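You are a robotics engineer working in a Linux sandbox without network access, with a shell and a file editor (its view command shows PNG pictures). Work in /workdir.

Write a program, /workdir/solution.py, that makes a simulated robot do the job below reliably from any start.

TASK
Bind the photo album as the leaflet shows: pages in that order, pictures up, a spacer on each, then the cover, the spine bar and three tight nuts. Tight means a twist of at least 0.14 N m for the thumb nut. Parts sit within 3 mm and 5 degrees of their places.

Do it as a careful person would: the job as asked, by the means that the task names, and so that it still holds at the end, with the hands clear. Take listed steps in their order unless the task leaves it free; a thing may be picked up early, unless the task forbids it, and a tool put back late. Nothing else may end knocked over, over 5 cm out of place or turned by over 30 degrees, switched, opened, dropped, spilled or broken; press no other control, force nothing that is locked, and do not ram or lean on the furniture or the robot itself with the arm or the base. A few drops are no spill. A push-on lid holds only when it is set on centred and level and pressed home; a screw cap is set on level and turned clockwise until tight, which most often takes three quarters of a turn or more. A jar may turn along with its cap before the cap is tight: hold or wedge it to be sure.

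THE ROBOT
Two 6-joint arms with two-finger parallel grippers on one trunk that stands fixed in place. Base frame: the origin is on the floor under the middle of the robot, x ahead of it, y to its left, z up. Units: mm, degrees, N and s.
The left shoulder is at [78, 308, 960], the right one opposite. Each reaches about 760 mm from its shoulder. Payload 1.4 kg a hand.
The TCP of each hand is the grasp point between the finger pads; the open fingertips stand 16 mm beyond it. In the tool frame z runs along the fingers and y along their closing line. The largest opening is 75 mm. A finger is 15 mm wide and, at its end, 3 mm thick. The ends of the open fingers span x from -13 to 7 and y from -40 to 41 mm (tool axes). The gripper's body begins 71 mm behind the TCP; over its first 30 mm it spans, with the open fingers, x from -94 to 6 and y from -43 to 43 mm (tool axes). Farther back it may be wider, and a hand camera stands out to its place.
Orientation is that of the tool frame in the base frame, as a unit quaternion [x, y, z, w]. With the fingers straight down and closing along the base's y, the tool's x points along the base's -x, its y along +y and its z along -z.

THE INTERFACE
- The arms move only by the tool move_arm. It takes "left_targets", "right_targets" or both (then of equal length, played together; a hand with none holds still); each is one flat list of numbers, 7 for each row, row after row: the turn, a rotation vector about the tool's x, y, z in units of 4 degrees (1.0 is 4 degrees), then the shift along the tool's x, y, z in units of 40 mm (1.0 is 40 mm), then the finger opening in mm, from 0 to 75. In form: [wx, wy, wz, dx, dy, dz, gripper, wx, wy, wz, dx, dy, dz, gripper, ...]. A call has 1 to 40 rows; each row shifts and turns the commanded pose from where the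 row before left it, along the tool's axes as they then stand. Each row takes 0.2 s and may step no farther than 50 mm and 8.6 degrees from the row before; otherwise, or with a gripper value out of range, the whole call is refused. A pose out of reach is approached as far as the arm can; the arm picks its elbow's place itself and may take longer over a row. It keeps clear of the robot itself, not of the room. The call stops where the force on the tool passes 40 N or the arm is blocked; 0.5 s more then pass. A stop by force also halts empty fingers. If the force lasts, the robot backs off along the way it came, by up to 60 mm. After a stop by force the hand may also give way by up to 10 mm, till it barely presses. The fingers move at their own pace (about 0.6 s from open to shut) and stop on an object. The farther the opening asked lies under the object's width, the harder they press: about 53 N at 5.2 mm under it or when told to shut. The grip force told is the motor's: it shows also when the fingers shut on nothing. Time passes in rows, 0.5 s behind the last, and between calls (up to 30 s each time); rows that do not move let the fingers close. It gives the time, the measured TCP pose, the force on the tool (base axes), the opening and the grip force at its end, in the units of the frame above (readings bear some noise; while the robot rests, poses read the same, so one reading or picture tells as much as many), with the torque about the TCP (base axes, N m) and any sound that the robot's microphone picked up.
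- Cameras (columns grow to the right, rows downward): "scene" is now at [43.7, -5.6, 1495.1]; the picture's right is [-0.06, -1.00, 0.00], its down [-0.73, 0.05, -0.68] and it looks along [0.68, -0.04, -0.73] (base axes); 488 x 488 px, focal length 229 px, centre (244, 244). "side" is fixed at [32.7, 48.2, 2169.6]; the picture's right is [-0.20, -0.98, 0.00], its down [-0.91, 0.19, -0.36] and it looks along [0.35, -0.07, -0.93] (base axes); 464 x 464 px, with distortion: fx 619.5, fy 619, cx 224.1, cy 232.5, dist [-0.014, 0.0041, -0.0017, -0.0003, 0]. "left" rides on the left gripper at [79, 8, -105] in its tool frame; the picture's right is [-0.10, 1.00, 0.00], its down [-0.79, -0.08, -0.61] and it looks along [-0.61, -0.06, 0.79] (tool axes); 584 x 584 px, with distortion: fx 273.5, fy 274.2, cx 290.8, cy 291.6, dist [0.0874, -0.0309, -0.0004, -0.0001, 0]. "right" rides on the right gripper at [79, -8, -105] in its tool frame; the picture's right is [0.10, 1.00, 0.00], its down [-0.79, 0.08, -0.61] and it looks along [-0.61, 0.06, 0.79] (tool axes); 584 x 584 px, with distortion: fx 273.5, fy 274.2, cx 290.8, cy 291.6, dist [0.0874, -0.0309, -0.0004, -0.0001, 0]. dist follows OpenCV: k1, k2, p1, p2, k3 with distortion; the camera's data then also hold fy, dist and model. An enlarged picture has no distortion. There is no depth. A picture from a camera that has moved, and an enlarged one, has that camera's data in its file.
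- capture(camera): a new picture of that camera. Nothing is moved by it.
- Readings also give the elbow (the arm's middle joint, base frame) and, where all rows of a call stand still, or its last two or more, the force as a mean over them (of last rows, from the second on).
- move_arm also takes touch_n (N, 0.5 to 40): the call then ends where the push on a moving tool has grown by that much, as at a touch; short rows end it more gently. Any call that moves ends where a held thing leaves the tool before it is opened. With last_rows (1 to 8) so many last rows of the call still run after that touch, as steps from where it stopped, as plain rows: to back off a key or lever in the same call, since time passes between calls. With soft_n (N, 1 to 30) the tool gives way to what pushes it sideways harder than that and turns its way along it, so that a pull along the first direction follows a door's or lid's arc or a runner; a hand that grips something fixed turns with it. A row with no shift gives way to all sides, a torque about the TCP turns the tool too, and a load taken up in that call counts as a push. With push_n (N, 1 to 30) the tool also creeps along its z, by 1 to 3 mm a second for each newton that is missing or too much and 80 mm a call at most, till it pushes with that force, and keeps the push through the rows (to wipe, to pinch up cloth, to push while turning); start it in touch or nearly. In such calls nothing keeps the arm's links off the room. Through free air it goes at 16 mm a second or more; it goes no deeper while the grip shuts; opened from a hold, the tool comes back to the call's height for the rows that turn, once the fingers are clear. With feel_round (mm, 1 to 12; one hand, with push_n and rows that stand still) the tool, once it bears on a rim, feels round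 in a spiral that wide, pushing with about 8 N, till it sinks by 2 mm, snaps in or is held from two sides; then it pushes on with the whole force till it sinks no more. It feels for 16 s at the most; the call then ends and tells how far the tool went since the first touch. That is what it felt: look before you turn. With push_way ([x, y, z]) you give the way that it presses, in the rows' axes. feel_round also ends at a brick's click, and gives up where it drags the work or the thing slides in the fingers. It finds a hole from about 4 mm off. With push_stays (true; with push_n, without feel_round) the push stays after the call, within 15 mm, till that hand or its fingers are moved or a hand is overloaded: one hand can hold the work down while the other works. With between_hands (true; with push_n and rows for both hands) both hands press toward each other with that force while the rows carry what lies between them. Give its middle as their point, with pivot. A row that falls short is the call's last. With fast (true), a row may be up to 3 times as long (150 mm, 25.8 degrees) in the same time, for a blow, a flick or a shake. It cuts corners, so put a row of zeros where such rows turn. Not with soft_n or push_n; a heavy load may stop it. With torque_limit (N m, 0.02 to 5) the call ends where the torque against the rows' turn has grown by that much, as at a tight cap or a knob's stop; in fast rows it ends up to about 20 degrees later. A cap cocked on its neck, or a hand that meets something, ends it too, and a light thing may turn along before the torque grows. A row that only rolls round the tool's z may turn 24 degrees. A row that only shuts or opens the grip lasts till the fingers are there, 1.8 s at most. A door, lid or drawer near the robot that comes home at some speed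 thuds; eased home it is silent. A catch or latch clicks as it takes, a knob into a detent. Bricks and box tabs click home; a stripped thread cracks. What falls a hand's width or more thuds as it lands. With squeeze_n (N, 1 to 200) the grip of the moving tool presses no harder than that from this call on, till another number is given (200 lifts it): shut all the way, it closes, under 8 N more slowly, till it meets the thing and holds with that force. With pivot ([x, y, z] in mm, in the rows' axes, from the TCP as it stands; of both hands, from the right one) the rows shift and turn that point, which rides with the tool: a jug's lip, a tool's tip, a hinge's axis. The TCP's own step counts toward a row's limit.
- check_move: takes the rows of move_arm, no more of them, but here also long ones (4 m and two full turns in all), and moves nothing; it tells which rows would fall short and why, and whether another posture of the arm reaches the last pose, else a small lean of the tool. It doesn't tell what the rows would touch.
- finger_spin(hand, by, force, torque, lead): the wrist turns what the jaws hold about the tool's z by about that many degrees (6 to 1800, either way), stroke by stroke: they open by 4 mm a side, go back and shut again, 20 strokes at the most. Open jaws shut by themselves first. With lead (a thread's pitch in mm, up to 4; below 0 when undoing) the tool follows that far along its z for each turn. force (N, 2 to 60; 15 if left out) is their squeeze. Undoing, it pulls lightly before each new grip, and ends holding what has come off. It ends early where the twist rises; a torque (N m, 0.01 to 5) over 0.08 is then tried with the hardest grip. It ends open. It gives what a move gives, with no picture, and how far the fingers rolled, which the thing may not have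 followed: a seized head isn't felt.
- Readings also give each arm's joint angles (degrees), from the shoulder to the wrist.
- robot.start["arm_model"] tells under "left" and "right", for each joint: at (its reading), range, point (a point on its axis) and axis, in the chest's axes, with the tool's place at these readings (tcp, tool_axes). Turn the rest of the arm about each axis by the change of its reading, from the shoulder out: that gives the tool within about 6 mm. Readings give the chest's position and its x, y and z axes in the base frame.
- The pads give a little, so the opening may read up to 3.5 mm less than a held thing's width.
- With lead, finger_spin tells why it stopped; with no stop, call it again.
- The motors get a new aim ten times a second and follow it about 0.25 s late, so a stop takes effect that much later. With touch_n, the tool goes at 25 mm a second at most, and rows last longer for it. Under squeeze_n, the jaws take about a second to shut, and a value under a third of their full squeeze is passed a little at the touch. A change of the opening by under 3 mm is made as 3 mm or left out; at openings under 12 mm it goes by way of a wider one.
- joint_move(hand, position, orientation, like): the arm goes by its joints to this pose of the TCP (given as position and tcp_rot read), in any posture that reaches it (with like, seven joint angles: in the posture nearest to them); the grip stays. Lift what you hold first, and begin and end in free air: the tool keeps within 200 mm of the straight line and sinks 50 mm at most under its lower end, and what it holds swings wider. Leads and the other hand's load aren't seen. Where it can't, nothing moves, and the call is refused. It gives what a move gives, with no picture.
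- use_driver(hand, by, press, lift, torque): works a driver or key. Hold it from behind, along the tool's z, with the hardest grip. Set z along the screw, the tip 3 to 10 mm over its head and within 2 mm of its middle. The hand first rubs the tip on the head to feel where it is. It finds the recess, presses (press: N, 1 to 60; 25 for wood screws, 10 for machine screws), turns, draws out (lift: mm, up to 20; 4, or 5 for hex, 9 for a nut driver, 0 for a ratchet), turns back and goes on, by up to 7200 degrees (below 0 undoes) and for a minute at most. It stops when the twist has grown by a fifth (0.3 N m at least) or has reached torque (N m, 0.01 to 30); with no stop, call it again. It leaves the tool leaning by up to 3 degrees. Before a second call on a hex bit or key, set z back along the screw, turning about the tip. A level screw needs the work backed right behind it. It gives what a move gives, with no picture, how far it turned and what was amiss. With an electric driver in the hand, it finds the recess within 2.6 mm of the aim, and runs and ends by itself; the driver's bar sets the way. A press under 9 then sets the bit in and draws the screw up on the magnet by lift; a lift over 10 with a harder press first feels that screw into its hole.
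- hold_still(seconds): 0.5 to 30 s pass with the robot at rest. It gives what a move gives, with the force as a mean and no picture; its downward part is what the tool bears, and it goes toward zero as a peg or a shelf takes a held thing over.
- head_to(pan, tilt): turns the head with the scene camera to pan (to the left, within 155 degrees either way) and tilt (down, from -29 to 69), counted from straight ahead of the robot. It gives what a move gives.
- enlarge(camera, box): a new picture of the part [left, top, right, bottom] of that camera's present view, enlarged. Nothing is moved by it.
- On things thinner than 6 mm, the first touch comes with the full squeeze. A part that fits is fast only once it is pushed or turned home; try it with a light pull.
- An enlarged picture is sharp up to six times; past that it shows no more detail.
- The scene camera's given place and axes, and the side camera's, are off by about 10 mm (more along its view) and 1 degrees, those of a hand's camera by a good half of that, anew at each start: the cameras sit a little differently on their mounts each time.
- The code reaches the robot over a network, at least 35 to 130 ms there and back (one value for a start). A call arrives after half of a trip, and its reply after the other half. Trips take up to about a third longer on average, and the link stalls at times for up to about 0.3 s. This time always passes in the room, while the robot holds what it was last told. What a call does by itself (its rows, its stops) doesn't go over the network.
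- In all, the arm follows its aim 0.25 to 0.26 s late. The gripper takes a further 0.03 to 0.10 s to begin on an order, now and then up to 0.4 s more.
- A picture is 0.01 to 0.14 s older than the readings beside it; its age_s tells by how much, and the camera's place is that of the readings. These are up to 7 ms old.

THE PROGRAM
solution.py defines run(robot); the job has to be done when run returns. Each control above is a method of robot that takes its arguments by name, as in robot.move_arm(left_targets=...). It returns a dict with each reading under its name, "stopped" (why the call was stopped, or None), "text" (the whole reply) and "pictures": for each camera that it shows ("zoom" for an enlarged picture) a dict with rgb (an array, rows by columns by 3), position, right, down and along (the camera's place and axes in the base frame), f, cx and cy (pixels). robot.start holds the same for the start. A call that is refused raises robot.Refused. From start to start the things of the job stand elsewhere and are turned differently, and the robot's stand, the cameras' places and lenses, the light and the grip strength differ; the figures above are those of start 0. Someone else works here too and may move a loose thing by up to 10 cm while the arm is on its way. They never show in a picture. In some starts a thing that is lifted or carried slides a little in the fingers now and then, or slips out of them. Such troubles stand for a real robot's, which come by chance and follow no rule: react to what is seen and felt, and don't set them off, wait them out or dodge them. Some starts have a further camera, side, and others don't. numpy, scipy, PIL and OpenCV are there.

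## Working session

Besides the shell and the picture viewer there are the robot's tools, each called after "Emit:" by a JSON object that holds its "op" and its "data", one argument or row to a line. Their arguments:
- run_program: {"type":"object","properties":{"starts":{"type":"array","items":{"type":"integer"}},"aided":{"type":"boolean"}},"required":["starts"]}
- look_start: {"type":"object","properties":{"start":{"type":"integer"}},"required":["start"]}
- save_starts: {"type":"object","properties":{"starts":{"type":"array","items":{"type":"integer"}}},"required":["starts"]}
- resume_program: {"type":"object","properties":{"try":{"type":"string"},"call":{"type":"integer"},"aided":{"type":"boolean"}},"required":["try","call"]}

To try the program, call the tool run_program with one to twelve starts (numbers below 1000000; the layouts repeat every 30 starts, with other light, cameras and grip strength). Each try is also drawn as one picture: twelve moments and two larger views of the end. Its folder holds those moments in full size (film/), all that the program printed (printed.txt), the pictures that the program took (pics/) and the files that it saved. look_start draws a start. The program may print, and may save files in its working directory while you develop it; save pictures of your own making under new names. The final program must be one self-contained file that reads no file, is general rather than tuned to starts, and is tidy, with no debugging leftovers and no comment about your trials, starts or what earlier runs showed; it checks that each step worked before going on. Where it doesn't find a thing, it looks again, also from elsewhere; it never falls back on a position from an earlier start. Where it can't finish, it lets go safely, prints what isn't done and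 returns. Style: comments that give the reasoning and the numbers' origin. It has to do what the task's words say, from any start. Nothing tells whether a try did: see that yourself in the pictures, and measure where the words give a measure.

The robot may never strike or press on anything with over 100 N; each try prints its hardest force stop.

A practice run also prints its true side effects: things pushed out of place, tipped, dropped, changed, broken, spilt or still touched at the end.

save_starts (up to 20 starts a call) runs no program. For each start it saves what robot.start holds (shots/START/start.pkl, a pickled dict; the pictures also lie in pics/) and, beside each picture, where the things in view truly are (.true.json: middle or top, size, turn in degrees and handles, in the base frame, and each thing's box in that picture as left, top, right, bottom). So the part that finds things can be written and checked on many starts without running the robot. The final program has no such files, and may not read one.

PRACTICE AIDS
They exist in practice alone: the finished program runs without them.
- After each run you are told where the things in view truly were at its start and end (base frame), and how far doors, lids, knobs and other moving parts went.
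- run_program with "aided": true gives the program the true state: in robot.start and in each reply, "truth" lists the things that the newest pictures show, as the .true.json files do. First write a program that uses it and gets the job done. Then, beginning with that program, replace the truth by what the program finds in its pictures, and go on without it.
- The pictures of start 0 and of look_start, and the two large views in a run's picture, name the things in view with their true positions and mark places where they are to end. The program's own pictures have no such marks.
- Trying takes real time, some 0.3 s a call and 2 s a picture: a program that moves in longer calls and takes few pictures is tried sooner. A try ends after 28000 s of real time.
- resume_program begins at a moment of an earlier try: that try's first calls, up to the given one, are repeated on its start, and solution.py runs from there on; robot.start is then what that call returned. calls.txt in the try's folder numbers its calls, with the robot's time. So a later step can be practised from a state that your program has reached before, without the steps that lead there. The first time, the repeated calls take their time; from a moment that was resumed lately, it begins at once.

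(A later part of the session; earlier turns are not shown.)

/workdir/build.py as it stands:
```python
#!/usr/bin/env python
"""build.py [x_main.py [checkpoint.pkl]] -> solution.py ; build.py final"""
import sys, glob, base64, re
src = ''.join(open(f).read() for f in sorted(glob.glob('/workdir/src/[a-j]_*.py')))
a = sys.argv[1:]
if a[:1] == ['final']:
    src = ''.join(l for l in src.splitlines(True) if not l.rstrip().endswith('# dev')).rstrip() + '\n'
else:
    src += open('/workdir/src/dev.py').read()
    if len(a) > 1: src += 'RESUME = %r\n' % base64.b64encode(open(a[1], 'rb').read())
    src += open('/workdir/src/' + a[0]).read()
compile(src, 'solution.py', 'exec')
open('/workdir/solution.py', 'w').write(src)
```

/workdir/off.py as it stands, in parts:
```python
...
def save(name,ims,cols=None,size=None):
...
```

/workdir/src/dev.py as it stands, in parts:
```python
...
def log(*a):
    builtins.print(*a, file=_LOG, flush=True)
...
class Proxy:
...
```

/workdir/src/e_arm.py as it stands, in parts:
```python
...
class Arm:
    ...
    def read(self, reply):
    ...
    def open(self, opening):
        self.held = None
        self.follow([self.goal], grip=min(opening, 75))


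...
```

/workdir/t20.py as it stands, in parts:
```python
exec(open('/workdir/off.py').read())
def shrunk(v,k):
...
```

Emit:
{"op": "run_program", "data": {
  "starts": [212,213,214,215,216,217,218,219,220,221,222,223]
}}

```text
start 212: the program ran to its end; ended at 152 s after 130 calls; force stops 0; side effects: none; picture: runs/046_start212/film.png
truly, at the start (base frame, mm): purple album page middle [420.0, -245.0, 824.0], turned 90.0 degrees; spacer strip middle [430.0, 173.0, 756.0], turned -90.0 degrees; blue album page middle [420.0, -347.0, 824.0], turned 90.0 degrees; spacer strip middle [430.0, 217.0, 756.0], turned -90.0 degrees; green album page middle [420.0, -177.0, 824.0], turned 90.0 degrees; spacer strip middle [430.0, 261.0, 756.0], turned -90.0 degrees; yellow album page middle [420.0, -313.0, 824.0], turned 90.0 degrees; spacer strip middle [430.0, 305.0, 756.0], turned -90.0 degrees; orange album page middle [420.0, -381.0, 824.0], turned 90.0 degrees; spacer strip middle [430.0, 349.0, 756.0], turned -90.0 degrees; red album page middle [420.0, -211.0, 824.0], turned 90.0 degrees; spacer strip middle [430.0, 393.0, 756.0], turned -90.0 degrees; album front cover middle [420.0, -280.0, 818.0], turned 90.0 degrees; spine bar middle [430.0, 437.0, 758.0], turned -90.0 degrees; thumb nut middle [302.0, 213.0, 747.0], turned -160.0 degrees; thumb nut middle [330.0, 101.0, 747.0], turned -69.0 degrees
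truly, at the end (base frame, mm): purple album page middle [420.0, -245.0, 824.0], turned 90.0 degrees; spacer strip middle [430.0, 173.0, 756.0], turned -90.0 degrees; blue album page middle [420.0, -347.0, 824.0], turned 90.0 degrees; spacer strip middle [430.0, 217.0, 756.0], turned -90.0 degrees; green album page middle [420.0, -177.0, 824.0], turned 90.0 degrees; spacer strip middle [430.0, 261.0, 756.0], turned -90.0 degrees; yellow album page middle [420.0, -313.0, 824.0], turned 90.0 degrees; spacer strip middle [430.0, 305.0, 756.0], turned -90.0 degrees; orange album page middle [420.0, -381.0, 824.0], turned 90.0 degrees; spacer strip middle [430.0, 349.0, 756.0], turned -90.0 degrees; red album page middle [420.0, -211.0, 824.0], turned 90.0 degrees; spacer strip middle [430.0, 393.0, 756.0], turned -90.0 degrees; album front cover middle [420.0, -280.0, 818.0], turned 90.0 degrees; spine bar middle [430.0, 437.0, 758.0], turned -90.0 degrees; thumb nut middle [302.0, 213.0, 747.0], turned -160.0 degrees; thumb nut middle [330.0, 101.0, 747.0], turned -69.0 degrees
Trying again: the right camera does not make out its fingers and the jig.
Trying again: the right camera does not make out its fingers and the jig.
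Trying again: the right camera does not make out its fingers and the jig.
Trying again: the right camera does not make out its fingers and the jig.
Giving up, as the right camera does not make out its fingers and the jig. Not done: page (1 of 14 parts), spacer (2 of 14 parts), page (3 of 14 parts), spacer (4 of 14 parts), page (5 of 14 parts), spacer (6 of 14 parts), page (7 of 14 parts), spacer (8 of 14 parts), page (9 of 14 parts), spacer (10 of 14 parts), page (11 of 14 parts), spacer (12 of 14 parts), cover (13 of 14 parts), spine bar (14 of 14 parts), the right nut, the left nut, the middle nut, the last check of the nuts.

start 213: the program ran to its end; ended at 1814 s after 1193 calls; force stops 0; side effects: none; picture: runs/046_start213/film.png
truly, at the start (base frame, mm): purple album page middle [420.0, -345.0, 824.0], turned 90.0 degrees; spacer strip middle [430.0, 73.0, 756.0], turned -90.0 degrees; blue album page middle [420.0, -447.0, 824.0], turned 90.0 degrees; spacer strip middle [430.0, 117.0, 756.0], turned -90.0 degrees; green album page middle [420.0, -277.0, 824.0], turned 90.0 degrees; spacer strip middle [430.0, 161.0, 756.0], turned -90.0 degrees; yellow album page middle [420.0, -413.0, 824.0], turned 90.0 degrees; spacer strip middle [430.0, 205.0, 756.0], turned -90.0 degrees; orange album page middle [420.0, -481.0, 824.0], turned 90.0 degrees; spacer strip middle [430.0, 249.0, 756.0], turned -90.0 degrees; red album page middle [420.0, -311.0, 824.0], turned 90.0 degrees; spacer strip middle [430.0, 293.0, 756.0], turned -90.0 degrees; album front cover middle [420.0, -380.0, 818.0], turned 90.0 degrees; spine bar middle [430.0, 337.0, 758.0], turned -90.0 degrees; thumb nut middle [431.0, 393.0, 747.0], turned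 135.0 degrees; thumb nut middle [247.0, 243.0, 747.0], turned -126.0 degrees
truly, at the end (base frame, mm): purple album page middle [428.0, -90.0, 782.0], turned 180.0 degrees; spacer strip middle [493.0, -90.0, 783.0], turned 180.0 degrees; blue album page middle [428.0, -89.0, 787.0], turned 180.0 degrees; spacer strip middle [493.0, -89.0, 787.0], turned 180.0 degrees; green album page middle [428.0, -89.0, 791.0], turned 180.0 degrees; spacer strip middle [493.0, -90.0, 792.0], turned 180.0 degrees; yellow album page middle [428.0, -89.0, 797.0], turned 180.0 degrees; spacer strip middle [493.0, -90.0, 797.0], turned 180.0 degrees; orange album page middle [428.0, -89.0, 803.0], turned 180.0 degrees; spacer strip middle [493.0, -90.0, 802.0], turned 180.0 degrees; red album page middle [429.0, -89.0, 808.0], turned -180.0 degrees; spacer strip middle [494.0, -90.0, 807.0], turned -180.0 degrees; album front cover middle [436.0, -89.0, 813.0], turned -180.0 degrees; spine bar middle [495.0, -89.0, 816.0], turned 180.0 degrees; thumb nut middle [494.0, -31.0, 826.0], turned -86.0 degrees; thumb nut middle [494.0, -147.0, 827.0], turned 165.0 degrees
The album is bound.

start 214: the program ran to its end; ended at 1788 s after 1090 calls; force stops 0; side effects: none; picture: runs/046_start214/film.png
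truly, at the start (base frame, mm): purple album page middle [420.0, -295.0, 824.0], turned 90.0 degrees; spacer strip middle [430.0, 123.0, 756.0], turned -90.0 degrees; blue album page middle [420.0, -397.0, 824.0], turned 90.0 degrees; spacer strip middle [430.0, 167.0, 756.0], turned -90.0 degrees; green album page middle [420.0, -227.0, 824.0], turned 90.0 degrees; spacer strip middle [430.0, 211.0, 756.0], turned -90.0 degrees; yellow album page middle [420.0, -363.0, 824.0], turned 90.0 degrees; spacer strip middle [430.0, 255.0, 756.0], turned -90.0 degrees; orange album page middle [420.0, -431.0, 824.0], turned 90.0 degrees; spacer strip middle [430.0, 299.0, 756.0], turned -90.0 degrees; red album page middle [420.0, -261.0, 824.0], turned 90.0 degrees; spacer strip middle [430.0, 343.0, 756.0], turned -90.0 degrees; album front cover middle [420.0, -330.0, 818.0], turned 90.0 degrees; spine bar middle [430.0, 387.0, 758.0], turned -90.0 degrees; thumb nut middle [369.0, -26.0, 747.0], turned -79.0 degrees; thumb nut middle [305.0, -98.0, 747.0], turned 162.0 degrees
truly, at the end (base frame, mm): purple album page middle [428.0, -39.0, 782.0], turned 180.0 degrees; spacer strip middle [494.0, -41.0, 783.0], turned 180.0 degrees; blue album page middle [428.0, -39.0, 787.0], turned 180.0 degrees; spacer strip middle [494.0, -40.0, 788.0], turned 180.0 degrees; green album page middle [428.0, -39.0, 792.0], turned 180.0 degrees; spacer strip middle [494.0, -41.0, 792.0], turned 180.0 degrees; yellow album page middle [428.0, -39.0, 798.0], turned 180.0 degrees; spacer strip middle [494.0, -41.0, 797.0], turned 180.0 degrees; orange album page middle [428.0, -39.0, 803.0], turned 180.0 degrees; spacer strip middle [494.0, -40.0, 802.0], turned 180.0 degrees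; red album page middle [429.0, -39.0, 809.0], turned 180.0 degrees; spacer strip middle [494.0, -40.0, 806.0], turned -180.0 degrees; album front cover middle [436.0, -39.0, 814.0], turned 180.0 degrees; spine bar middle [495.0, -39.0, 816.0], turned 180.0 degrees; thumb nut middle [494.0, -40.0, 826.0], turned 39.0 degrees; thumb nut middle [494.0, -98.0, 827.0], turned 119.0 degrees
The album is bound.

start 215: the program ran to its end; ended at 1927 s after 1271 calls; force stops 0; side effects: none; picture: runs/046_start215/film.png
truly, at the start (base frame, mm): purple album page middle [520.0, -195.0, 824.0], turned 90.0 degrees; spacer strip middle [530.0, 223.0, 756.0], turned -90.0 degrees; blue album page middle [520.0, -297.0, 824.0], turned 90.0 degrees; spacer strip middle [530.0, 267.0, 756.0], turned -90.0 degrees; green album page middle [520.0, -127.0, 824.0], turned 90.0 degrees; spacer strip middle [530.0, 311.0, 756.0], turned -90.0 degrees; yellow album page middle [520.0, -263.0, 824.0], turned 90.0 degrees; spacer strip middle [530.0, 355.0, 756.0], turned -90.0 degrees; orange album page middle [520.0, -331.0, 824.0], turned 90.0 degrees; spacer strip middle [530.0, 399.0, 756.0], turned -90.0 degrees; red album page middle [520.0, -161.0, 824.0], turned 90.0 degrees; spacer strip middle [530.0, 443.0, 756.0], turned -90.0 degrees; album front cover middle [520.0, -230.0, 818.0], turned 90.0 degrees; spine bar middle [530.0, 487.0, 758.0], turned -90.0 degrees; thumb nut middle [342.0, 192.0, 747.0], turned -139.0 degrees; thumb nut middle [397.0, 110.0, 747.0], turned 34.0 degrees
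truly, at the end (base frame, mm): purple album page middle [528.0, 60.0, 782.0], turned 180.0 degrees; spacer strip middle [594.0, 60.0, 783.0], turned 180.0 degrees; blue album page middle [528.0, 60.0, 787.0], turned 180.0 degrees; spacer strip middle [594.0, 60.0, 788.0], turned 180.0 degrees; green album page middle [528.0, 60.0, 792.0], turned 180.0 degrees; spacer strip middle [594.0, 60.0, 792.0], turned 180.0 degrees; yellow album page middle [528.0, 60.0, 797.0], turned 180.0 degrees; spacer strip middle [594.0, 60.0, 797.0], turned 180.0 degrees; orange album page middle [528.0, 60.0, 803.0], turned 180.0 degrees; spacer strip middle [594.0, 59.0, 802.0], turned 180.0 degrees; red album page middle [529.0, 60.0, 808.0], turned 180.0 degrees; spacer strip middle [594.0, 60.0, 807.0], turned 180.0 degrees; album front cover middle [536.0, 60.0, 814.0], turned -180.0 degrees; spine bar middle [595.0, 60.0, 816.0], turned 180.0 degrees; thumb nut middle [595.0, 118.0, 826.0], turned 169.0 degrees; thumb nut middle [595.0, 60.0, 826.0], turned -98.0 degrees
The album is bound.

start 216: the program ran to its end; ended at 1948 s after 1240 calls; force stops 0; side effects: none; picture: runs/046_start216/film.png
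truly, at the start (base frame, mm): purple album page middle [470.0, -245.0, 824.0], turned 90.0 degrees; spacer strip middle [480.0, 173.0, 756.0], turned -90.0 degrees; blue album page middle [470.0, -347.0, 824.0], turned 90.0 degrees; spacer strip middle [480.0, 217.0, 756.0], turned -90.0 degrees; green album page middle [470.0, -177.0, 824.0], turned 90.0 degrees; spacer strip middle [480.0, 261.0, 756.0], turned -90.0 degrees; yellow album page middle [470.0, -313.0, 824.0], turned 90.0 degrees; spacer strip middle [480.0, 305.0, 756.0], turned -90.0 degrees; orange album page middle [470.0, -381.0, 824.0], turned 90.0 degrees; spacer strip middle [480.0, 349.0, 756.0], turned -90.0 degrees; red album page middle [470.0, -211.0, 824.0], turned 90.0 degrees; spacer strip middle [480.0, 393.0, 756.0], turned -90.0 degrees; album front cover middle [470.0, -280.0, 818.0], turned 90.0 degrees; spine bar middle [480.0, 437.0, 758.0], turned -90.0 degrees; thumb nut middle [328.0, 101.0, 747.0], turned 76.0 degrees; thumb nut middle [384.0, 3.0, 747.0], turned 29.0 degrees
truly, at the end (base frame, mm): purple album page middle [478.0, 11.0, 782.0], turned 180.0 degrees; spacer strip middle [544.0, 10.0, 783.0], turned 180.0 degrees; blue album page middle [478.0, 11.0, 787.0], turned 180.0 degrees; spacer strip middle [544.0, 10.0, 788.0], turned 180.0 degrees; green album page middle [478.0, 11.0, 792.0], turned 180.0 degrees; spacer strip middle [544.0, 10.0, 792.0], turned 180.0 degrees; yellow album page middle [478.0, 11.0, 798.0], turned 180.0 degrees; spacer strip middle [544.0, 11.0, 797.0], turned 180.0 degrees; orange album page middle [478.0, 11.0, 803.0], turned 180.0 degrees; spacer strip middle [544.0, 10.0, 802.0], turned -180.0 degrees; red album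 page middle [479.0, 11.0, 809.0], turned -180.0 degrees; spacer strip middle [544.0, 10.0, 807.0], turned 180.0 degrees; album front cover middle [486.0, 11.0, 814.0], turned -180.0 degrees; spine bar middle [545.0, 11.0, 816.0], turned 180.0 degrees; thumb nut middle [544.0, -48.0, 827.0], turned 48.0 degrees; thumb nut middle [544.0, 10.0, 826.0], turned -130.0 degrees
Trying again: the spacer has slipped from the left hand.
Trying again: the spine bar has slipped from the left hand.
The album is bound.

start 217: the program ran to its end; ended at 1840 s after 1150 calls; force stops 0; side effects: none; picture: runs/046_start217/film.png
truly, at the start (base frame, mm): purple album page middle [470.0, -295.0, 824.0], turned 90.0 degrees; spacer strip middle [480.0, 123.0, 756.0], turned -90.0 degrees; blue album page middle [470.0, -397.0, 824.0], turned 90.0 degrees; spacer strip middle [480.0, 167.0, 756.0], turned -90.0 degrees; green album page middle [470.0, -227.0, 824.0], turned 90.0 degrees; spacer strip middle [480.0, 211.0, 756.0], turned -90.0 degrees; yellow album page middle [470.0, -363.0, 824.0], turned 90.0 degrees; spacer strip middle [480.0, 255.0, 756.0], turned -90.0 degrees; orange album page middle [470.0, -431.0, 824.0], turned 90.0 degrees; spacer strip middle [480.0, 299.0, 756.0], turned -90.0 degrees; red album page middle [470.0, -261.0, 824.0], turned 90.0 degrees; spacer strip middle [480.0, 343.0, 756.0], turned -90.0 degrees; album front cover middle [470.0, -330.0, 818.0], turned 90.0 degrees; spine bar middle [480.0, 387.0, 758.0], turned -90.0 degrees; thumb nut middle [307.0, 175.0, 747.0], turned 49.0 degrees; thumb nut middle [310.0, -122.0, 747.0], turned -2.0 degrees
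truly, at the end (base frame, mm): purple album page middle [478.0, -40.0, 782.0], turned -180.0 degrees; spacer strip middle [544.0, -41.0, 783.0], turned -180.0 degrees; blue album page middle [478.0, -40.0, 787.0], turned -180.0 degrees; spacer strip middle [544.0, -40.0, 787.0], turned -180.0 degrees; green album page middle [478.0, -40.0, 791.0], turned -180.0 degrees; spacer strip middle [544.0, -40.0, 792.0], turned -180.0 degrees; yellow album page middle [478.0, -40.0, 797.0], turned -180.0 degrees; spacer strip middle [544.0, -41.0, 797.0], turned -180.0 degrees; orange album page middle [478.0, -40.0, 803.0], turned -180.0 degrees; spacer strip middle [544.0, -40.0, 802.0], turned -180.0 degrees; red album page middle [478.0, -40.0, 809.0], turned -180.0 degrees; spacer strip middle [544.0, -40.0, 806.0], turned -180.0 degrees; album front cover middle [485.0, -40.0, 814.0], turned -180.0 degrees; spine bar middle [545.0, -39.0, 816.0], turned -180.0 degrees; thumb nut middle [544.0, -98.0, 827.0], turned 8.0 degrees; thumb nut middle [544.0, 18.0, 826.0], turned -61.0 degrees
Trying again: the spine bar has slipped from the left hand.
Trying again: the spine bar has slipped from the left hand.
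The album is bound.

start 218: the program ran to its end; ended at 1924 s after 1209 calls; force stops 0; side effects: none; picture: runs/046_start218/film.png
truly, at the start (base frame, mm): purple album page middle [420.0, -245.0, 824.0], turned 90.0 degrees; spacer strip middle [430.0, 173.0, 756.0], turned -90.0 degrees; blue album page middle [420.0, -347.0, 824.0], turned 90.0 degrees; spacer strip middle [430.0, 217.0, 756.0], turned -90.0 degrees; green album page middle [420.0, -177.0, 824.0], turned 90.0 degrees; spacer strip middle [430.0, 261.0, 756.0], turned -90.0 degrees; yellow album page middle [420.0, -313.0, 824.0], turned 90.0 degrees; spacer strip middle [430.0, 305.0, 756.0], turned -90.0 degrees; orange album page middle [420.0, -381.0, 824.0], turned 90.0 degrees; spacer strip middle [430.0, 349.0, 756.0], turned -90.0 degrees; red album page middle [420.0, -211.0, 824.0], turned 90.0 degrees; spacer strip middle [430.0, 393.0, 756.0], turned -90.0 degrees; album front cover middle [420.0, -280.0, 818.0], turned 90.0 degrees; spine bar middle [430.0, 437.0, 758.0], turned -90.0 degrees; thumb nut middle [296.0, 311.0, 747.0], turned 70.0 degrees; thumb nut middle [248.0, 252.0, 747.0], turned 44.0 degrees
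truly, at the end (base frame, mm): purple album page middle [428.0, 11.0, 782.0], turned 180.0 degrees; spacer strip middle [494.0, 9.0, 783.0], turned 180.0 degrees; blue album page middle [428.0, 10.0, 787.0], turned 180.0 degrees; spacer strip middle [494.0, 10.0, 787.0], turned 180.0 degrees; green album page middle [428.0, 10.0, 792.0], turned 180.0 degrees; spacer strip middle [494.0, 9.0, 792.0], turned 180.0 degrees; yellow album page middle [428.0, 10.0, 798.0], turned 180.0 degrees; spacer strip middle [494.0, 10.0, 797.0], turned 180.0 degrees; orange album page middle [428.0, 11.0, 803.0], turned 180.0 degrees; spacer strip middle [494.0, 10.0, 802.0], turned 180.0 degrees; red album page middle [429.0, 11.0, 809.0], turned 180.0 degrees; spacer strip middle [494.0, 10.0, 806.0], turned 180.0 degrees; album front cover middle [435.0, 11.0, 814.0], turned 180.0 degrees; spine bar middle [495.0, 11.0, 816.0], turned 180.0 degrees; thumb nut middle [495.0, 68.0, 826.0], turned -109.0 degrees; thumb nut middle [495.0, 10.0, 826.0], turned -86.0 degrees
The album is bound.

start 219: the program ran to its end; ended at 1678 s after 1100 calls; force stops 0; side effects: none; picture: runs/046_start219/film.png
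truly, at the start (base frame, mm): purple album page middle [470.0, -195.0, 824.0], turned 90.0 degrees; spacer strip middle [480.0, 223.0, 756.0], turned -90.0 degrees; blue album page middle [470.0, -297.0, 824.0], turned 90.0 degrees; spacer strip middle [480.0, 267.0, 756.0], turned -90.0 degrees; green album page middle [470.0, -127.0, 824.0], turned 90.0 degrees; spacer strip middle [480.0, 311.0, 756.0], turned -90.0 degrees; yellow album page middle [470.0, -263.0, 824.0], turned 90.0 degrees; spacer strip middle [480.0, 355.0, 756.0], turned -90.0 degrees; orange album page middle [470.0, -331.0, 824.0], turned 90.0 degrees; spacer strip middle [480.0, 399.0, 756.0], turned -90.0 degrees; red album page middle [470.0, -161.0, 824.0], turned 90.0 degrees; spacer strip middle [480.0, 443.0, 756.0], turned -90.0 degrees; album front cover middle [470.0, -230.0, 818.0], turned 90.0 degrees; spine bar middle [480.0, 487.0, 758.0], turned -90.0 degrees; thumb nut middle [366.0, 364.0, 747.0], turned -66.0 degrees; thumb nut middle [249.0, 408.0, 747.0], turned -5.0 degrees
truly, at the end (base frame, mm): purple album page middle [478.0, 61.0, 782.0], turned 180.0 degrees; spacer strip middle [544.0, 60.0, 783.0], turned 180.0 degrees; blue album page middle [478.0, 61.0, 787.0], turned 180.0 degrees; spacer strip middle [544.0, 60.0, 788.0], turned 180.0 degrees; green album page middle [478.0, 61.0, 792.0], turned 180.0 degrees; spacer strip middle [544.0, 60.0, 792.0], turned 180.0 degrees; yellow album page middle [478.0, 61.0, 798.0], turned 180.0 degrees; spacer strip middle [544.0, 60.0, 797.0], turned 180.0 degrees; orange album page middle [478.0, 61.0, 803.0], turned 180.0 degrees; spacer strip middle [544.0, 60.0, 802.0], turned 180.0 degrees; red album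 page middle [478.0, 61.0, 809.0], turned 180.0 degrees; spacer strip middle [544.0, 60.0, 807.0], turned 180.0 degrees; album front cover middle [486.0, 61.0, 814.0], turned 180.0 degrees; spine bar middle [545.0, 61.0, 816.0], turned 180.0 degrees; thumb nut middle [544.0, 60.0, 826.0], turned 40.0 degrees; thumb nut middle [545.0, 118.0, 827.0], turned 165.0 degrees
The album is bound.

start 220: the program ran to its end; ended at 1749 s after 1105 calls; force stops 0; side effects: none; picture: runs/046_start220/film.png
truly, at the start (base frame, mm): purple album page middle [420.0, -295.0, 824.0], turned 90.0 degrees; spacer strip middle [430.0, 123.0, 756.0], turned -90.0 degrees; blue album page middle [420.0, -397.0, 824.0], turned 90.0 degrees; spacer strip middle [430.0, 167.0, 756.0], turned -90.0 degrees; green album page middle [420.0, -227.0, 824.0], turned 90.0 degrees; spacer strip middle [430.0, 211.0, 756.0], turned -90.0 degrees; yellow album page middle [420.0, -363.0, 824.0], turned 90.0 degrees; spacer strip middle [430.0, 255.0, 756.0], turned -90.0 degrees; orange album page middle [420.0, -431.0, 824.0], turned 90.0 degrees; spacer strip middle [430.0, 299.0, 756.0], turned -90.0 degrees; red album page middle [420.0, -261.0, 824.0], turned 90.0 degrees; spacer strip middle [430.0, 343.0, 756.0], turned -90.0 degrees; album front cover middle [420.0, -330.0, 818.0], turned 90.0 degrees; spine bar middle [430.0, 387.0, 758.0], turned -90.0 degrees; thumb nut middle [277.0, 264.0, 747.0], turned -126.0 degrees; thumb nut middle [254.0, -5.0, 747.0], turned -16.0 degrees
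truly, at the end (base frame, mm): purple album page middle [428.0, -39.0, 782.0], turned -180.0 degrees; spacer strip middle [493.0, -40.0, 783.0], turned -180.0 degrees; blue album page middle [428.0, -40.0, 787.0], turned -180.0 degrees; spacer strip middle [493.0, -41.0, 787.0], turned -180.0 degrees; green album page middle [428.0, -40.0, 792.0], turned -180.0 degrees; spacer strip middle [493.0, -40.0, 792.0], turned -180.0 degrees; yellow album page middle [428.0, -40.0, 798.0], turned -180.0 degrees; spacer strip middle [493.0, -40.0, 797.0], turned -180.0 degrees; orange album page middle [428.0, -40.0, 803.0], turned -180.0 degrees; spacer strip middle [494.0, -40.0, 802.0], turned 180.0 degrees; red album page middle [428.0, -39.0, 809.0], turned 180.0 degrees; spacer strip middle [494.0, -40.0, 806.0], turned 180.0 degrees; album front cover middle [435.0, -39.0, 814.0], turned 180.0 degrees; spine bar middle [495.0, -40.0, 816.0], turned -180.0 degrees; thumb nut middle [494.0, 18.0, 826.0], turned 131.0 degrees; thumb nut middle [494.0, -40.0, 826.0], turned 103.0 degrees
The album is bound.

start 221: the program ran to its end; ended at 2033 s after 1240 calls; force stops 0; side effects: none; picture: runs/046_start221/film.png
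truly, at the start (base frame, mm): purple album page middle [520.0, -195.0, 824.0], turned 90.0 degrees; spacer strip middle [530.0, 223.0, 756.0], turned -90.0 degrees; blue album page middle [520.0, -297.0, 824.0], turned 90.0 degrees; spacer strip middle [530.0, 267.0, 756.0], turned -90.0 degrees; green album page middle [520.0, -127.0, 824.0], turned 90.0 degrees; spacer strip middle [530.0, 311.0, 756.0], turned -90.0 degrees; yellow album page middle [520.0, -263.0, 824.0], turned 90.0 degrees; spacer strip middle [530.0, 355.0, 756.0], turned -90.0 degrees; orange album page middle [520.0, -331.0, 824.0], turned 90.0 degrees; spacer strip middle [530.0, 399.0, 756.0], turned -90.0 degrees; red album page middle [520.0, -161.0, 824.0], turned 90.0 degrees; spacer strip middle [530.0, 443.0, 756.0], turned -90.0 degrees; album front cover middle [520.0, -230.0, 818.0], turned 90.0 degrees; spine bar middle [530.0, 487.0, 758.0], turned -90.0 degrees; thumb nut middle [367.0, 314.0, 747.0], turned 45.0 degrees; thumb nut middle [480.0, 57.0, 747.0], turned -108.0 degrees
truly, at the end (base frame, mm): purple album page middle [528.0, 61.0, 782.0], turned 180.0 degrees; spacer strip middle [594.0, 60.0, 783.0], turned 180.0 degrees; blue album page middle [528.0, 60.0, 787.0], turned 180.0 degrees; spacer strip middle [594.0, 59.0, 788.0], turned 180.0 degrees; green album page middle [528.0, 60.0, 792.0], turned 180.0 degrees; spacer strip middle [594.0, 60.0, 792.0], turned 180.0 degrees; yellow album page middle [528.0, 60.0, 798.0], turned 180.0 degrees; spacer strip middle [594.0, 59.0, 797.0], turned 180.0 degrees; orange album page middle [528.0, 61.0, 803.0], turned 180.0 degrees; spacer strip middle [594.0, 59.0, 802.0], turned 180.0 degrees; red album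 page middle [529.0, 61.0, 809.0], turned 180.0 degrees; spacer strip middle [594.0, 60.0, 807.0], turned 179.0 degrees; album front cover middle [536.0, 61.0, 814.0], turned 179.0 degrees; spine bar middle [595.0, 61.0, 816.0], turned 180.0 degrees; thumb nut middle [594.0, 2.0, 827.0], turned 61.0 degrees; thumb nut middle [595.0, 118.0, 826.0], turned -19.0 degrees
The album is bound.

start 222: the program ran to its end; ended at 1781 s after 1136 calls; force stops 0; side effects: none; picture: runs/046_start222/film.png
truly, at the start (base frame, mm): purple album page middle [470.0, -195.0, 824.0], turned 90.0 degrees; spacer strip middle [480.0, 223.0, 756.0], turned -90.0 degrees; blue album page middle [470.0, -297.0, 824.0], turned 90.0 degrees; spacer strip middle [480.0, 267.0, 756.0], turned -90.0 degrees; green album page middle [470.0, -127.0, 824.0], turned 90.0 degrees; spacer strip middle [480.0, 311.0, 756.0], turned -90.0 degrees; yellow album page middle [470.0, -263.0, 824.0], turned 90.0 degrees; spacer strip middle [480.0, 355.0, 756.0], turned -90.0 degrees; orange album page middle [470.0, -331.0, 824.0], turned 90.0 degrees; spacer strip middle [480.0, 399.0, 756.0], turned -90.0 degrees; red album page middle [470.0, -161.0, 824.0], turned 90.0 degrees; spacer strip middle [480.0, 443.0, 756.0], turned -90.0 degrees; album front cover middle [470.0, -230.0, 818.0], turned 90.0 degrees; spine bar middle [480.0, 487.0, 758.0], turned -90.0 degrees; thumb nut middle [438.0, 166.0, 747.0], turned -61.0 degrees; thumb nut middle [372.0, 76.0, 747.0], turned -177.0 degrees
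truly, at the end (base frame, mm): purple album page middle [478.0, 61.0, 782.0], turned 180.0 degrees; spacer strip middle [544.0, 61.0, 783.0], turned 180.0 degrees; blue album page middle [478.0, 61.0, 787.0], turned 180.0 degrees; spacer strip middle [544.0, 60.0, 788.0], turned 180.0 degrees; green album page middle [478.0, 61.0, 792.0], turned 180.0 degrees; spacer strip middle [543.0, 60.0, 792.0], turned 180.0 degrees; yellow album page middle [478.0, 61.0, 798.0], turned 180.0 degrees; spacer strip middle [544.0, 60.0, 797.0], turned 180.0 degrees; orange album page middle [478.0, 61.0, 803.0], turned 180.0 degrees; spacer strip middle [544.0, 60.0, 802.0], turned 180.0 degrees; red album page middle [478.0, 61.0, 809.0], turned 180.0 degrees; spacer strip middle [544.0, 60.0, 807.0], turned -180.0 degrees; album front cover middle [486.0, 61.0, 814.0], turned -180.0 degrees; spine bar middle [545.0, 61.0, 816.0], turned 180.0 degrees; thumb nut middle [544.0, 60.0, 826.0], turned -107.0 degrees; thumb nut middle [544.0, 2.0, 827.0], turned -162.0 degrees
The album is bound.

start 223: the program ran to its end; ended at 1883 s after 1207 calls; force stops 0; side effects: none; picture: runs/046_start223/film.png
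truly, at the start (base frame, mm): purple album page middle [520.0, -145.0, 824.0], turned 90.0 degrees; spacer strip middle [530.0, 273.0, 756.0], turned -90.0 degrees; blue album page middle [520.0, -247.0, 824.0], turned 90.0 degrees; spacer strip middle [530.0, 317.0, 756.0], turned -90.0 degrees; green album page middle [520.0, -77.0, 824.0], turned 90.0 degrees; spacer strip middle [530.0, 361.0, 756.0], turned -90.0 degrees; yellow album page middle [520.0, -213.0, 824.0], turned 90.0 degrees; spacer strip middle [530.0, 405.0, 756.0], turned -90.0 degrees; orange album page middle [520.0, -281.0, 824.0], turned 90.0 degrees; spacer strip middle [530.0, 449.0, 756.0], turned -90.0 degrees; red album page middle [520.0, -111.0, 824.0], turned 90.0 degrees; spacer strip middle [530.0, 493.0, 756.0], turned -90.0 degrees; album front cover middle [520.0, -180.0, 818.0], turned 90.0 degrees; spine bar middle [530.0, 537.0, 758.0], turned -90.0 degrees; thumb nut middle [460.0, 81.0, 747.0], turned -12.0 degrees; thumb nut middle [454.0, 148.0, 747.0], turned 148.0 degrees
truly, at the end (base frame, mm): purple album page middle [528.0, 111.0, 782.0], turned 180.0 degrees; spacer strip middle [594.0, 111.0, 783.0], turned 180.0 degrees; blue album page middle [528.0, 111.0, 787.0], turned 180.0 degrees; spacer strip middle [594.0, 109.0, 787.0], turned 180.0 degrees; green album page middle [528.0, 111.0, 791.0], turned 180.0 degrees; spacer strip middle [594.0, 109.0, 792.0], turned 180.0 degrees; yellow album page middle [528.0, 111.0, 797.0], turned 180.0 degrees; spacer strip middle [594.0, 109.0, 797.0], turned 180.0 degrees; orange album page middle [529.0, 111.0, 802.0], turned 180.0 degrees; spacer strip middle [594.0, 110.0, 802.0], turned 180.0 degrees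; red album page middle [529.0, 111.0, 808.0], turned 180.0 degrees; spacer strip middle [595.0, 110.0, 807.0], turned -180.0 degrees; album front cover middle [536.0, 111.0, 813.0], turned -180.0 degrees; spine bar middle [595.0, 111.0, 816.0], turned 180.0 degrees; thumb nut middle [594.0, 110.0, 826.0], turned 62.0 degrees; thumb nut middle [594.0, 168.0, 826.0], turned -3.0 degrees
Trying again: a nut is not where it should be.
The album is bound.
```

```bash
cd /workdir; cp solution.py solution_046.py; cp -r src src_bak_046; ls runs/046_start212 runs/046_start212/pics | head -120 | tr '\n' ' '; echo; sed -n 1,60p runs/046_start212/calls.txt | cut -c1-150
```

```text
runs/046_start212: calls.txt film film.png pics printed.txt solution.py  runs/046_start212/pics: 000_left.json 000_left.png 000_right.json 000_right.png 000_scene.json 000_scene.png 000_side.json 000_side.png 005_scene.json 005_scene.png 006_zoom.json 006_zoom.png 007_zoom.json 007_zoom.png 008_zoom.json 008_zoom.png 009_zoom.json 009_zoom.png 012_zoom.json 012_zoom.png 013_zoom.json 013_zoom.png 014_zoom.json 014_zoom.png 015_zoom.json 015_zoom.png 016_zoom.json 016_zoom.png 017_zoom.json 017_zoom.png 019_zoom.json 019_zoom.png 020_zoom.json 020_zoom.png 021_zoom.json 021_zoom.png 025_zoom.json 025_zoom.png 027_left.json 027_left.png 029_zoom.json 029_zoom.png 033_zoom.json 033_zoom.png 036_zoom.json 036_zoom.png 042_zoom.json 042_zoom.png 044_right.json 044_right.png 046_zoom.json 046_zoom.png 049_right.json 049_right.png 052_zoom.json 052_zoom.png 055_right.json 055_right.png 057_zoom.json 057_zoom.png 064_zoom.json 064_zoom.png 066_right.json 066_right.png 068_zoom.json 068_zoom.png 071_right.json 071_right.png 074_zoom.json 074_zoom.png 077_zoom.json 077_zoom.png 081_zoom.json 081_zoom.png 084_zoom.json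 084_zoom.png 091_zoom.json 091_zoom.png 093_right.json 093_right.png 095_zoom.json 095_zoom.png 098_right.json 098_right.png 101_zoom.json 101_zoom.png 104_right.json 104_right.png 106_zoom.json 106_zoom.png 113_zoom.json 113_zoom.png 115_right.json 115_right.png 117_zoom.json 117_zoom.png 120_zoom.json 120_zoom.png 124_zoom.json 124_zoom.png 127_zoom.json 127_zoom.png 133_zoom.json 133_zoom.png 136_right.json 136_right.png 138_zoom.json 138_zoom.png 141_zoom.json 141_zoom.png 144_zoom.json 
1 3.2 s move_arm
2 6.1 s move_arm
3 7.3 s head_to
4 7.3 s capture
5 7.3 s enlarge
6 7.4 s enlarge
7 7.4 s enlarge
8 8.9 s enlarge
9 10.4 s move_arm
10 11.8 s move_arm
11 11.9 s enlarge
12 11.9 s enlarge
13 12.0 s enlarge
14 12.0 s enlarge
15 12.1 s enlarge
16 12.4 s enlarge
17 12.9 s enlarge
18 13.5 s enlarge
19 14.4 s enlarge
20 19.1 s move_arm
21 20.2 s hold_still
22 20.2 s enlarge
23 21.3 s hold_still
24 21.4 s capture
25 22.5 s hold_still
26 22.5 s enlarge
27 24.3 s move_arm
28 25.3 s hold_still
29 25.3 s enlarge
30 27.2 s move_arm
31 28.3 s hold_still
32 28.3 s enlarge
33 33.6 s move_arm
34 38.4 s move_arm
35 39.5 s hold_still
36 39.5 s enlarge
37 40.6 s hold_still
38 40.7 s capture
39 41.8 s hold_still
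40 41.9 s enlarge
41 43.0 s move_arm
42 44.0 s hold_still
43 44.0 s capture
44 45.3 s hold_still
45 45.3 s enlarge
46 46.8 s move_arm
47 47.9 s hold_still
48 47.9 s capture
49 49.3 s hold_still
50 49.4 s enlarge
51 50.2 s move_arm
52 56.5 s move_arm
53 61.3 s move_arm
54 62.3 s hold_still
55 62.4 s enlarge
56 63.5 s hold_still
57 63.5 s capture
58 64.6 s hold_still
59 64.7 s enlarge
60 65.8 s move_arm
```

View /workdir/runs/046_start217/film.png

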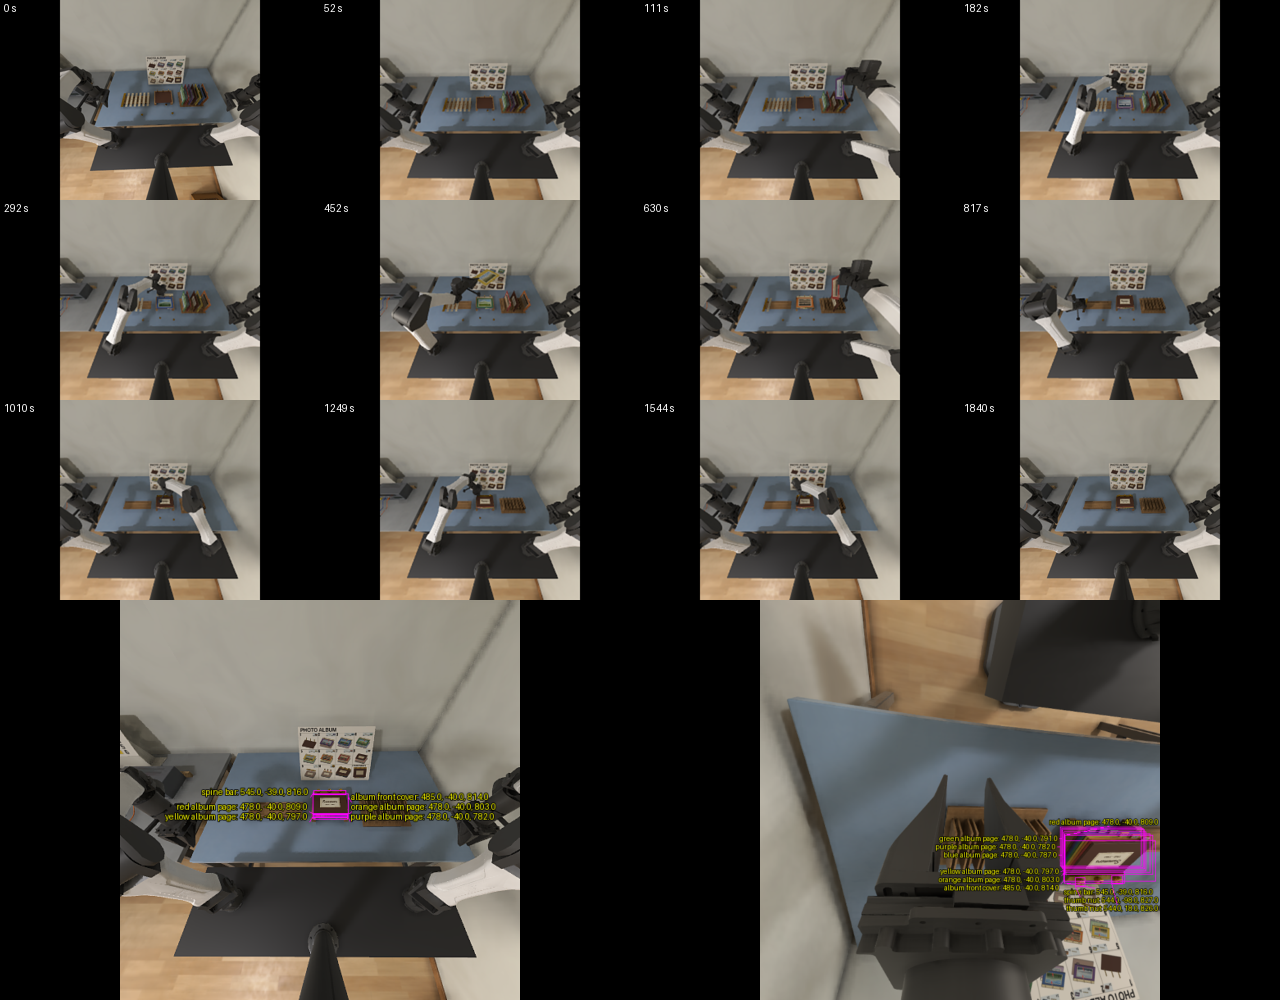

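```bash
cd /workdir; rm -f v/m.png v/n.png; cat > t21.py <<'E'
exec(open('/workdir/off.py').read())
d='/workdir/runs/046_start212/pics/'
ims=[np.array(Image.open(d+n+'.png').convert('RGB')) for n in ('025_zoom','027_left','029_zoom','042_zoom','044_right','046_zoom','049_right','052_zoom')]
save('m',ims,4,400)
ims=[]
for s in range(213,224):
    f=sorted(glob.glob('/workdir/runs/046_start%d/pics/*_zoom.png'%s),key=lambda f:int(os.path.basename(f).split('_')[0]))
    im=np.array(Image.open(f[-2]).convert('RGB')); cv2.putText(im,str(s),(8,40),0,1.3,(255,255,0),3); ims.append(im)
save('n',ims,4,400)
E
python t21.py
```

```text
(no output)
```

View /workdir/v/m.png

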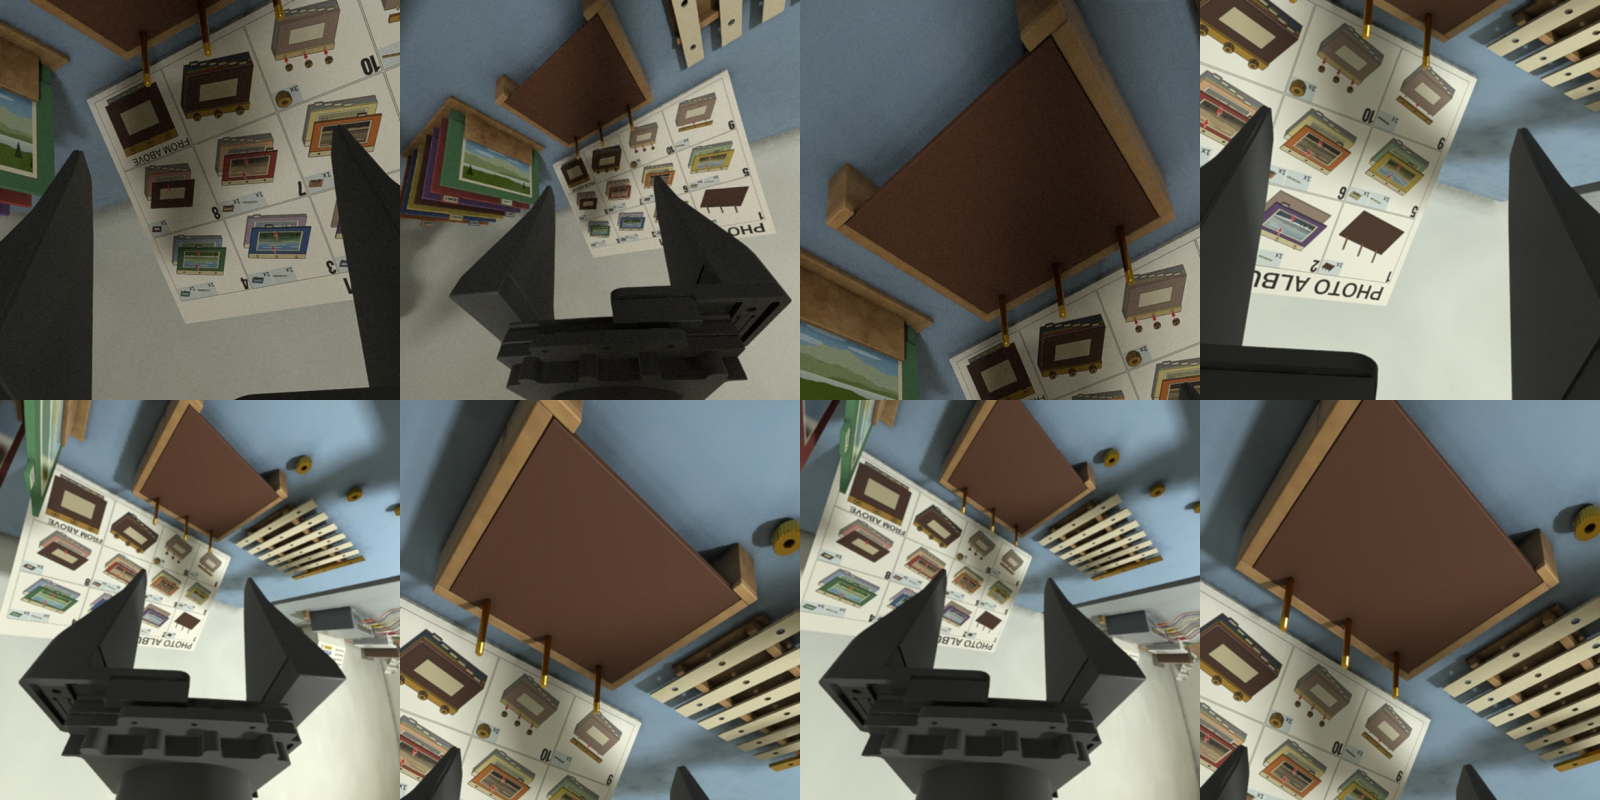

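View /workdir/v/n.png

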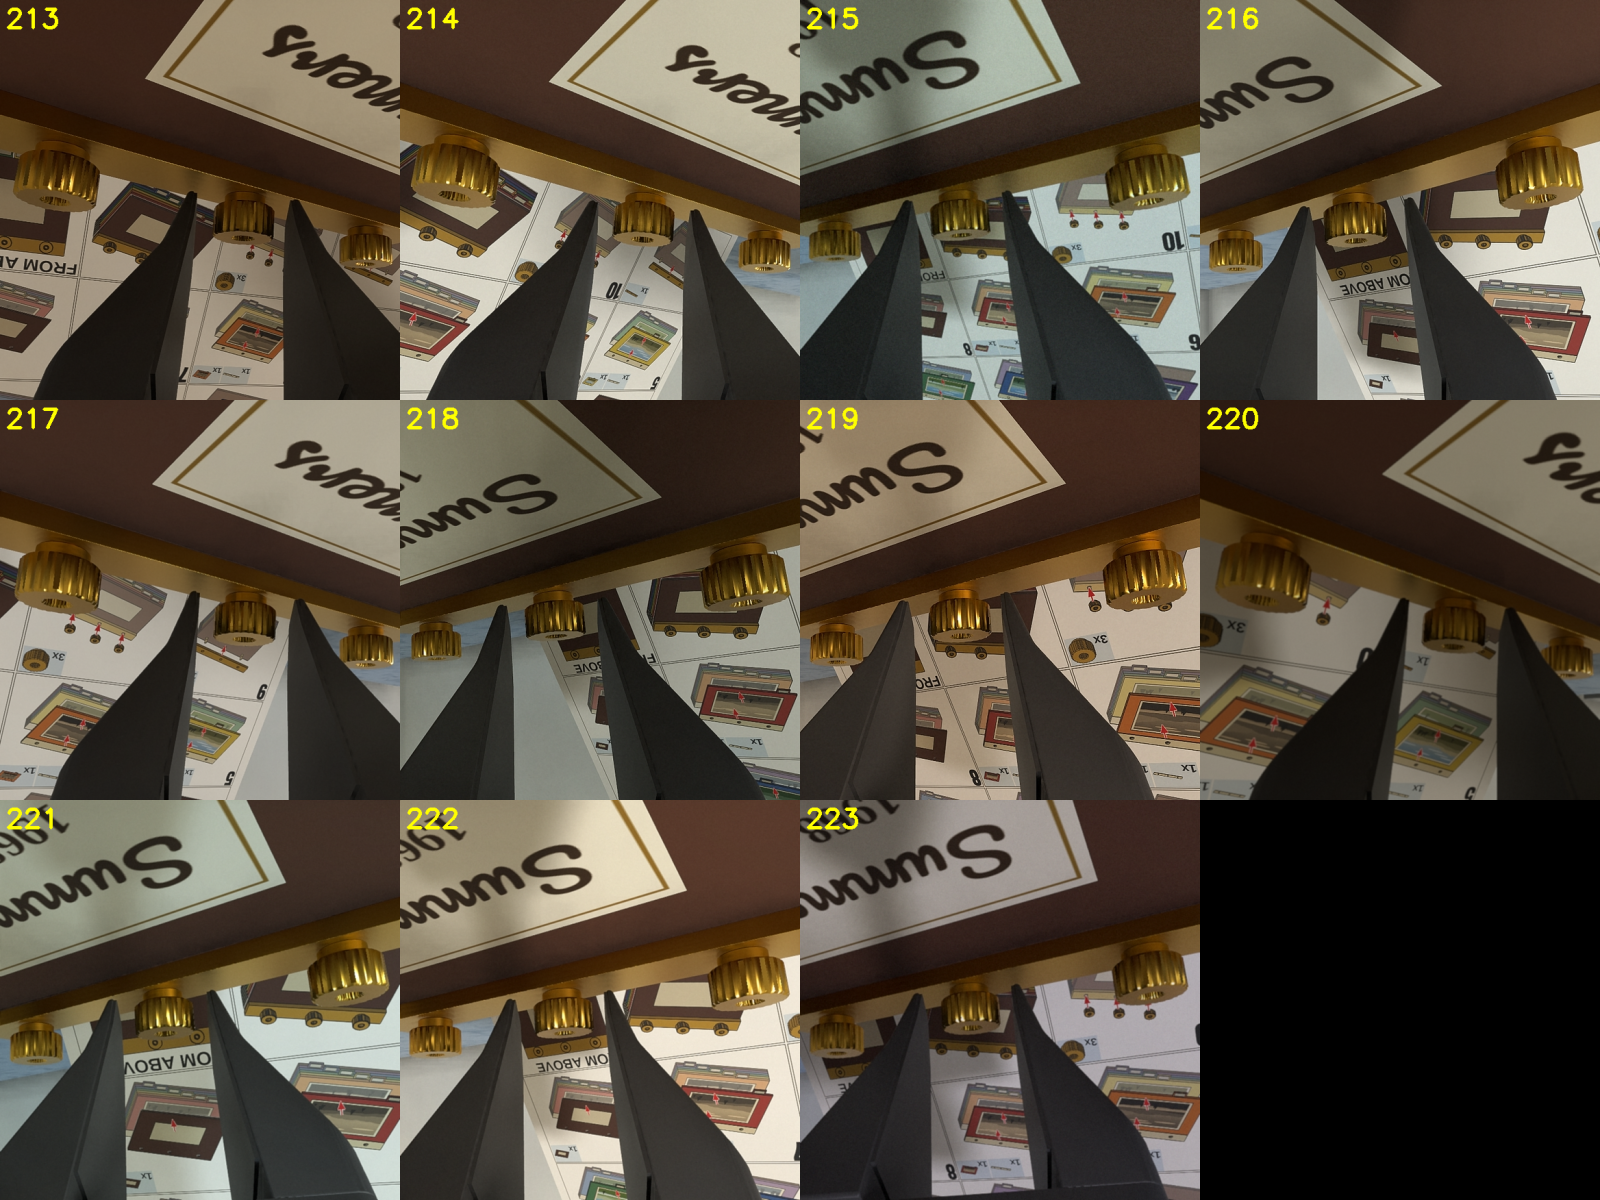

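```bash
cd /workdir; cat > src/x10.py <<'E'
def clear_nuts(*a): raise KeyError('enough')
def persist(bench, step): step(False)
def withdraw(*a): pass
_run = run
def run(robot):
    robot = Proxy(robot)
    try:
        _run(robot); log('DONE', 'call', _CALLS[0], 'real', round(time.time() - _T0))
    except Exception:
        log('CRASH', traceback.format_exc()); builtins.print('CRASH')
E
python build.py x10.py
```

```text
(no output)
```

Emit:
{"op": "run_program", "data": {
  "starts": [212]
}}

```text
start 212: the program ran to its end; ended at 56 s after 47 calls; force stops 0; side effects: none; picture: runs/047_start212/film.png
truly, at the start (base frame, mm): purple album page middle [420.0, -245.0, 824.0], turned 90.0 degrees; spacer strip middle [430.0, 173.0, 756.0], turned -90.0 degrees; blue album page middle [420.0, -347.0, 824.0], turned 90.0 degrees; spacer strip middle [430.0, 217.0, 756.0], turned -90.0 degrees; green album page middle [420.0, -177.0, 824.0], turned 90.0 degrees; spacer strip middle [430.0, 261.0, 756.0], turned -90.0 degrees; yellow album page middle [420.0, -313.0, 824.0], turned 90.0 degrees; spacer strip middle [430.0, 305.0, 756.0], turned -90.0 degrees; orange album page middle [420.0, -381.0, 824.0], turned 90.0 degrees; spacer strip middle [430.0, 349.0, 756.0], turned -90.0 degrees; red album page middle [420.0, -211.0, 824.0], turned 90.0 degrees; spacer strip middle [430.0, 393.0, 756.0], turned -90.0 degrees; album front cover middle [420.0, -280.0, 818.0], turned 90.0 degrees; spine bar middle [430.0, 437.0, 758.0], turned -90.0 degrees; thumb nut middle [302.0, 213.0, 747.0], turned -160.0 degrees; thumb nut middle [330.0, 101.0, 747.0], turned -69.0 degrees
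truly, at the end (base frame, mm): purple album page middle [420.0, -245.0, 824.0], turned 90.0 degrees; spacer strip middle [430.0, 173.0, 756.0], turned -90.0 degrees; blue album page middle [420.0, -347.0, 824.0], turned 90.0 degrees; spacer strip middle [430.0, 217.0, 756.0], turned -90.0 degrees; green album page middle [420.0, -177.0, 824.0], turned 90.0 degrees; spacer strip middle [430.0, 261.0, 756.0], turned -90.0 degrees; yellow album page middle [420.0, -313.0, 824.0], turned 90.0 degrees; spacer strip middle [430.0, 305.0, 756.0], turned -90.0 degrees; orange album page middle [420.0, -381.0, 824.0], turned 90.0 degrees; spacer strip middle [430.0, 349.0, 756.0], turned -90.0 degrees; red album page middle [420.0, -211.0, 824.0], turned 90.0 degrees; spacer strip middle [430.0, 393.0, 756.0], turned -90.0 degrees; album front cover middle [420.0, -280.0, 818.0], turned 90.0 degrees; spine bar middle [430.0, 437.0, 758.0], turned -90.0 degrees; thumb nut middle [302.0, 213.0, 747.0], turned -160.0 degrees; thumb nut middle [330.0, 101.0, 747.0], turned -69.0 degrees
CRASH
```

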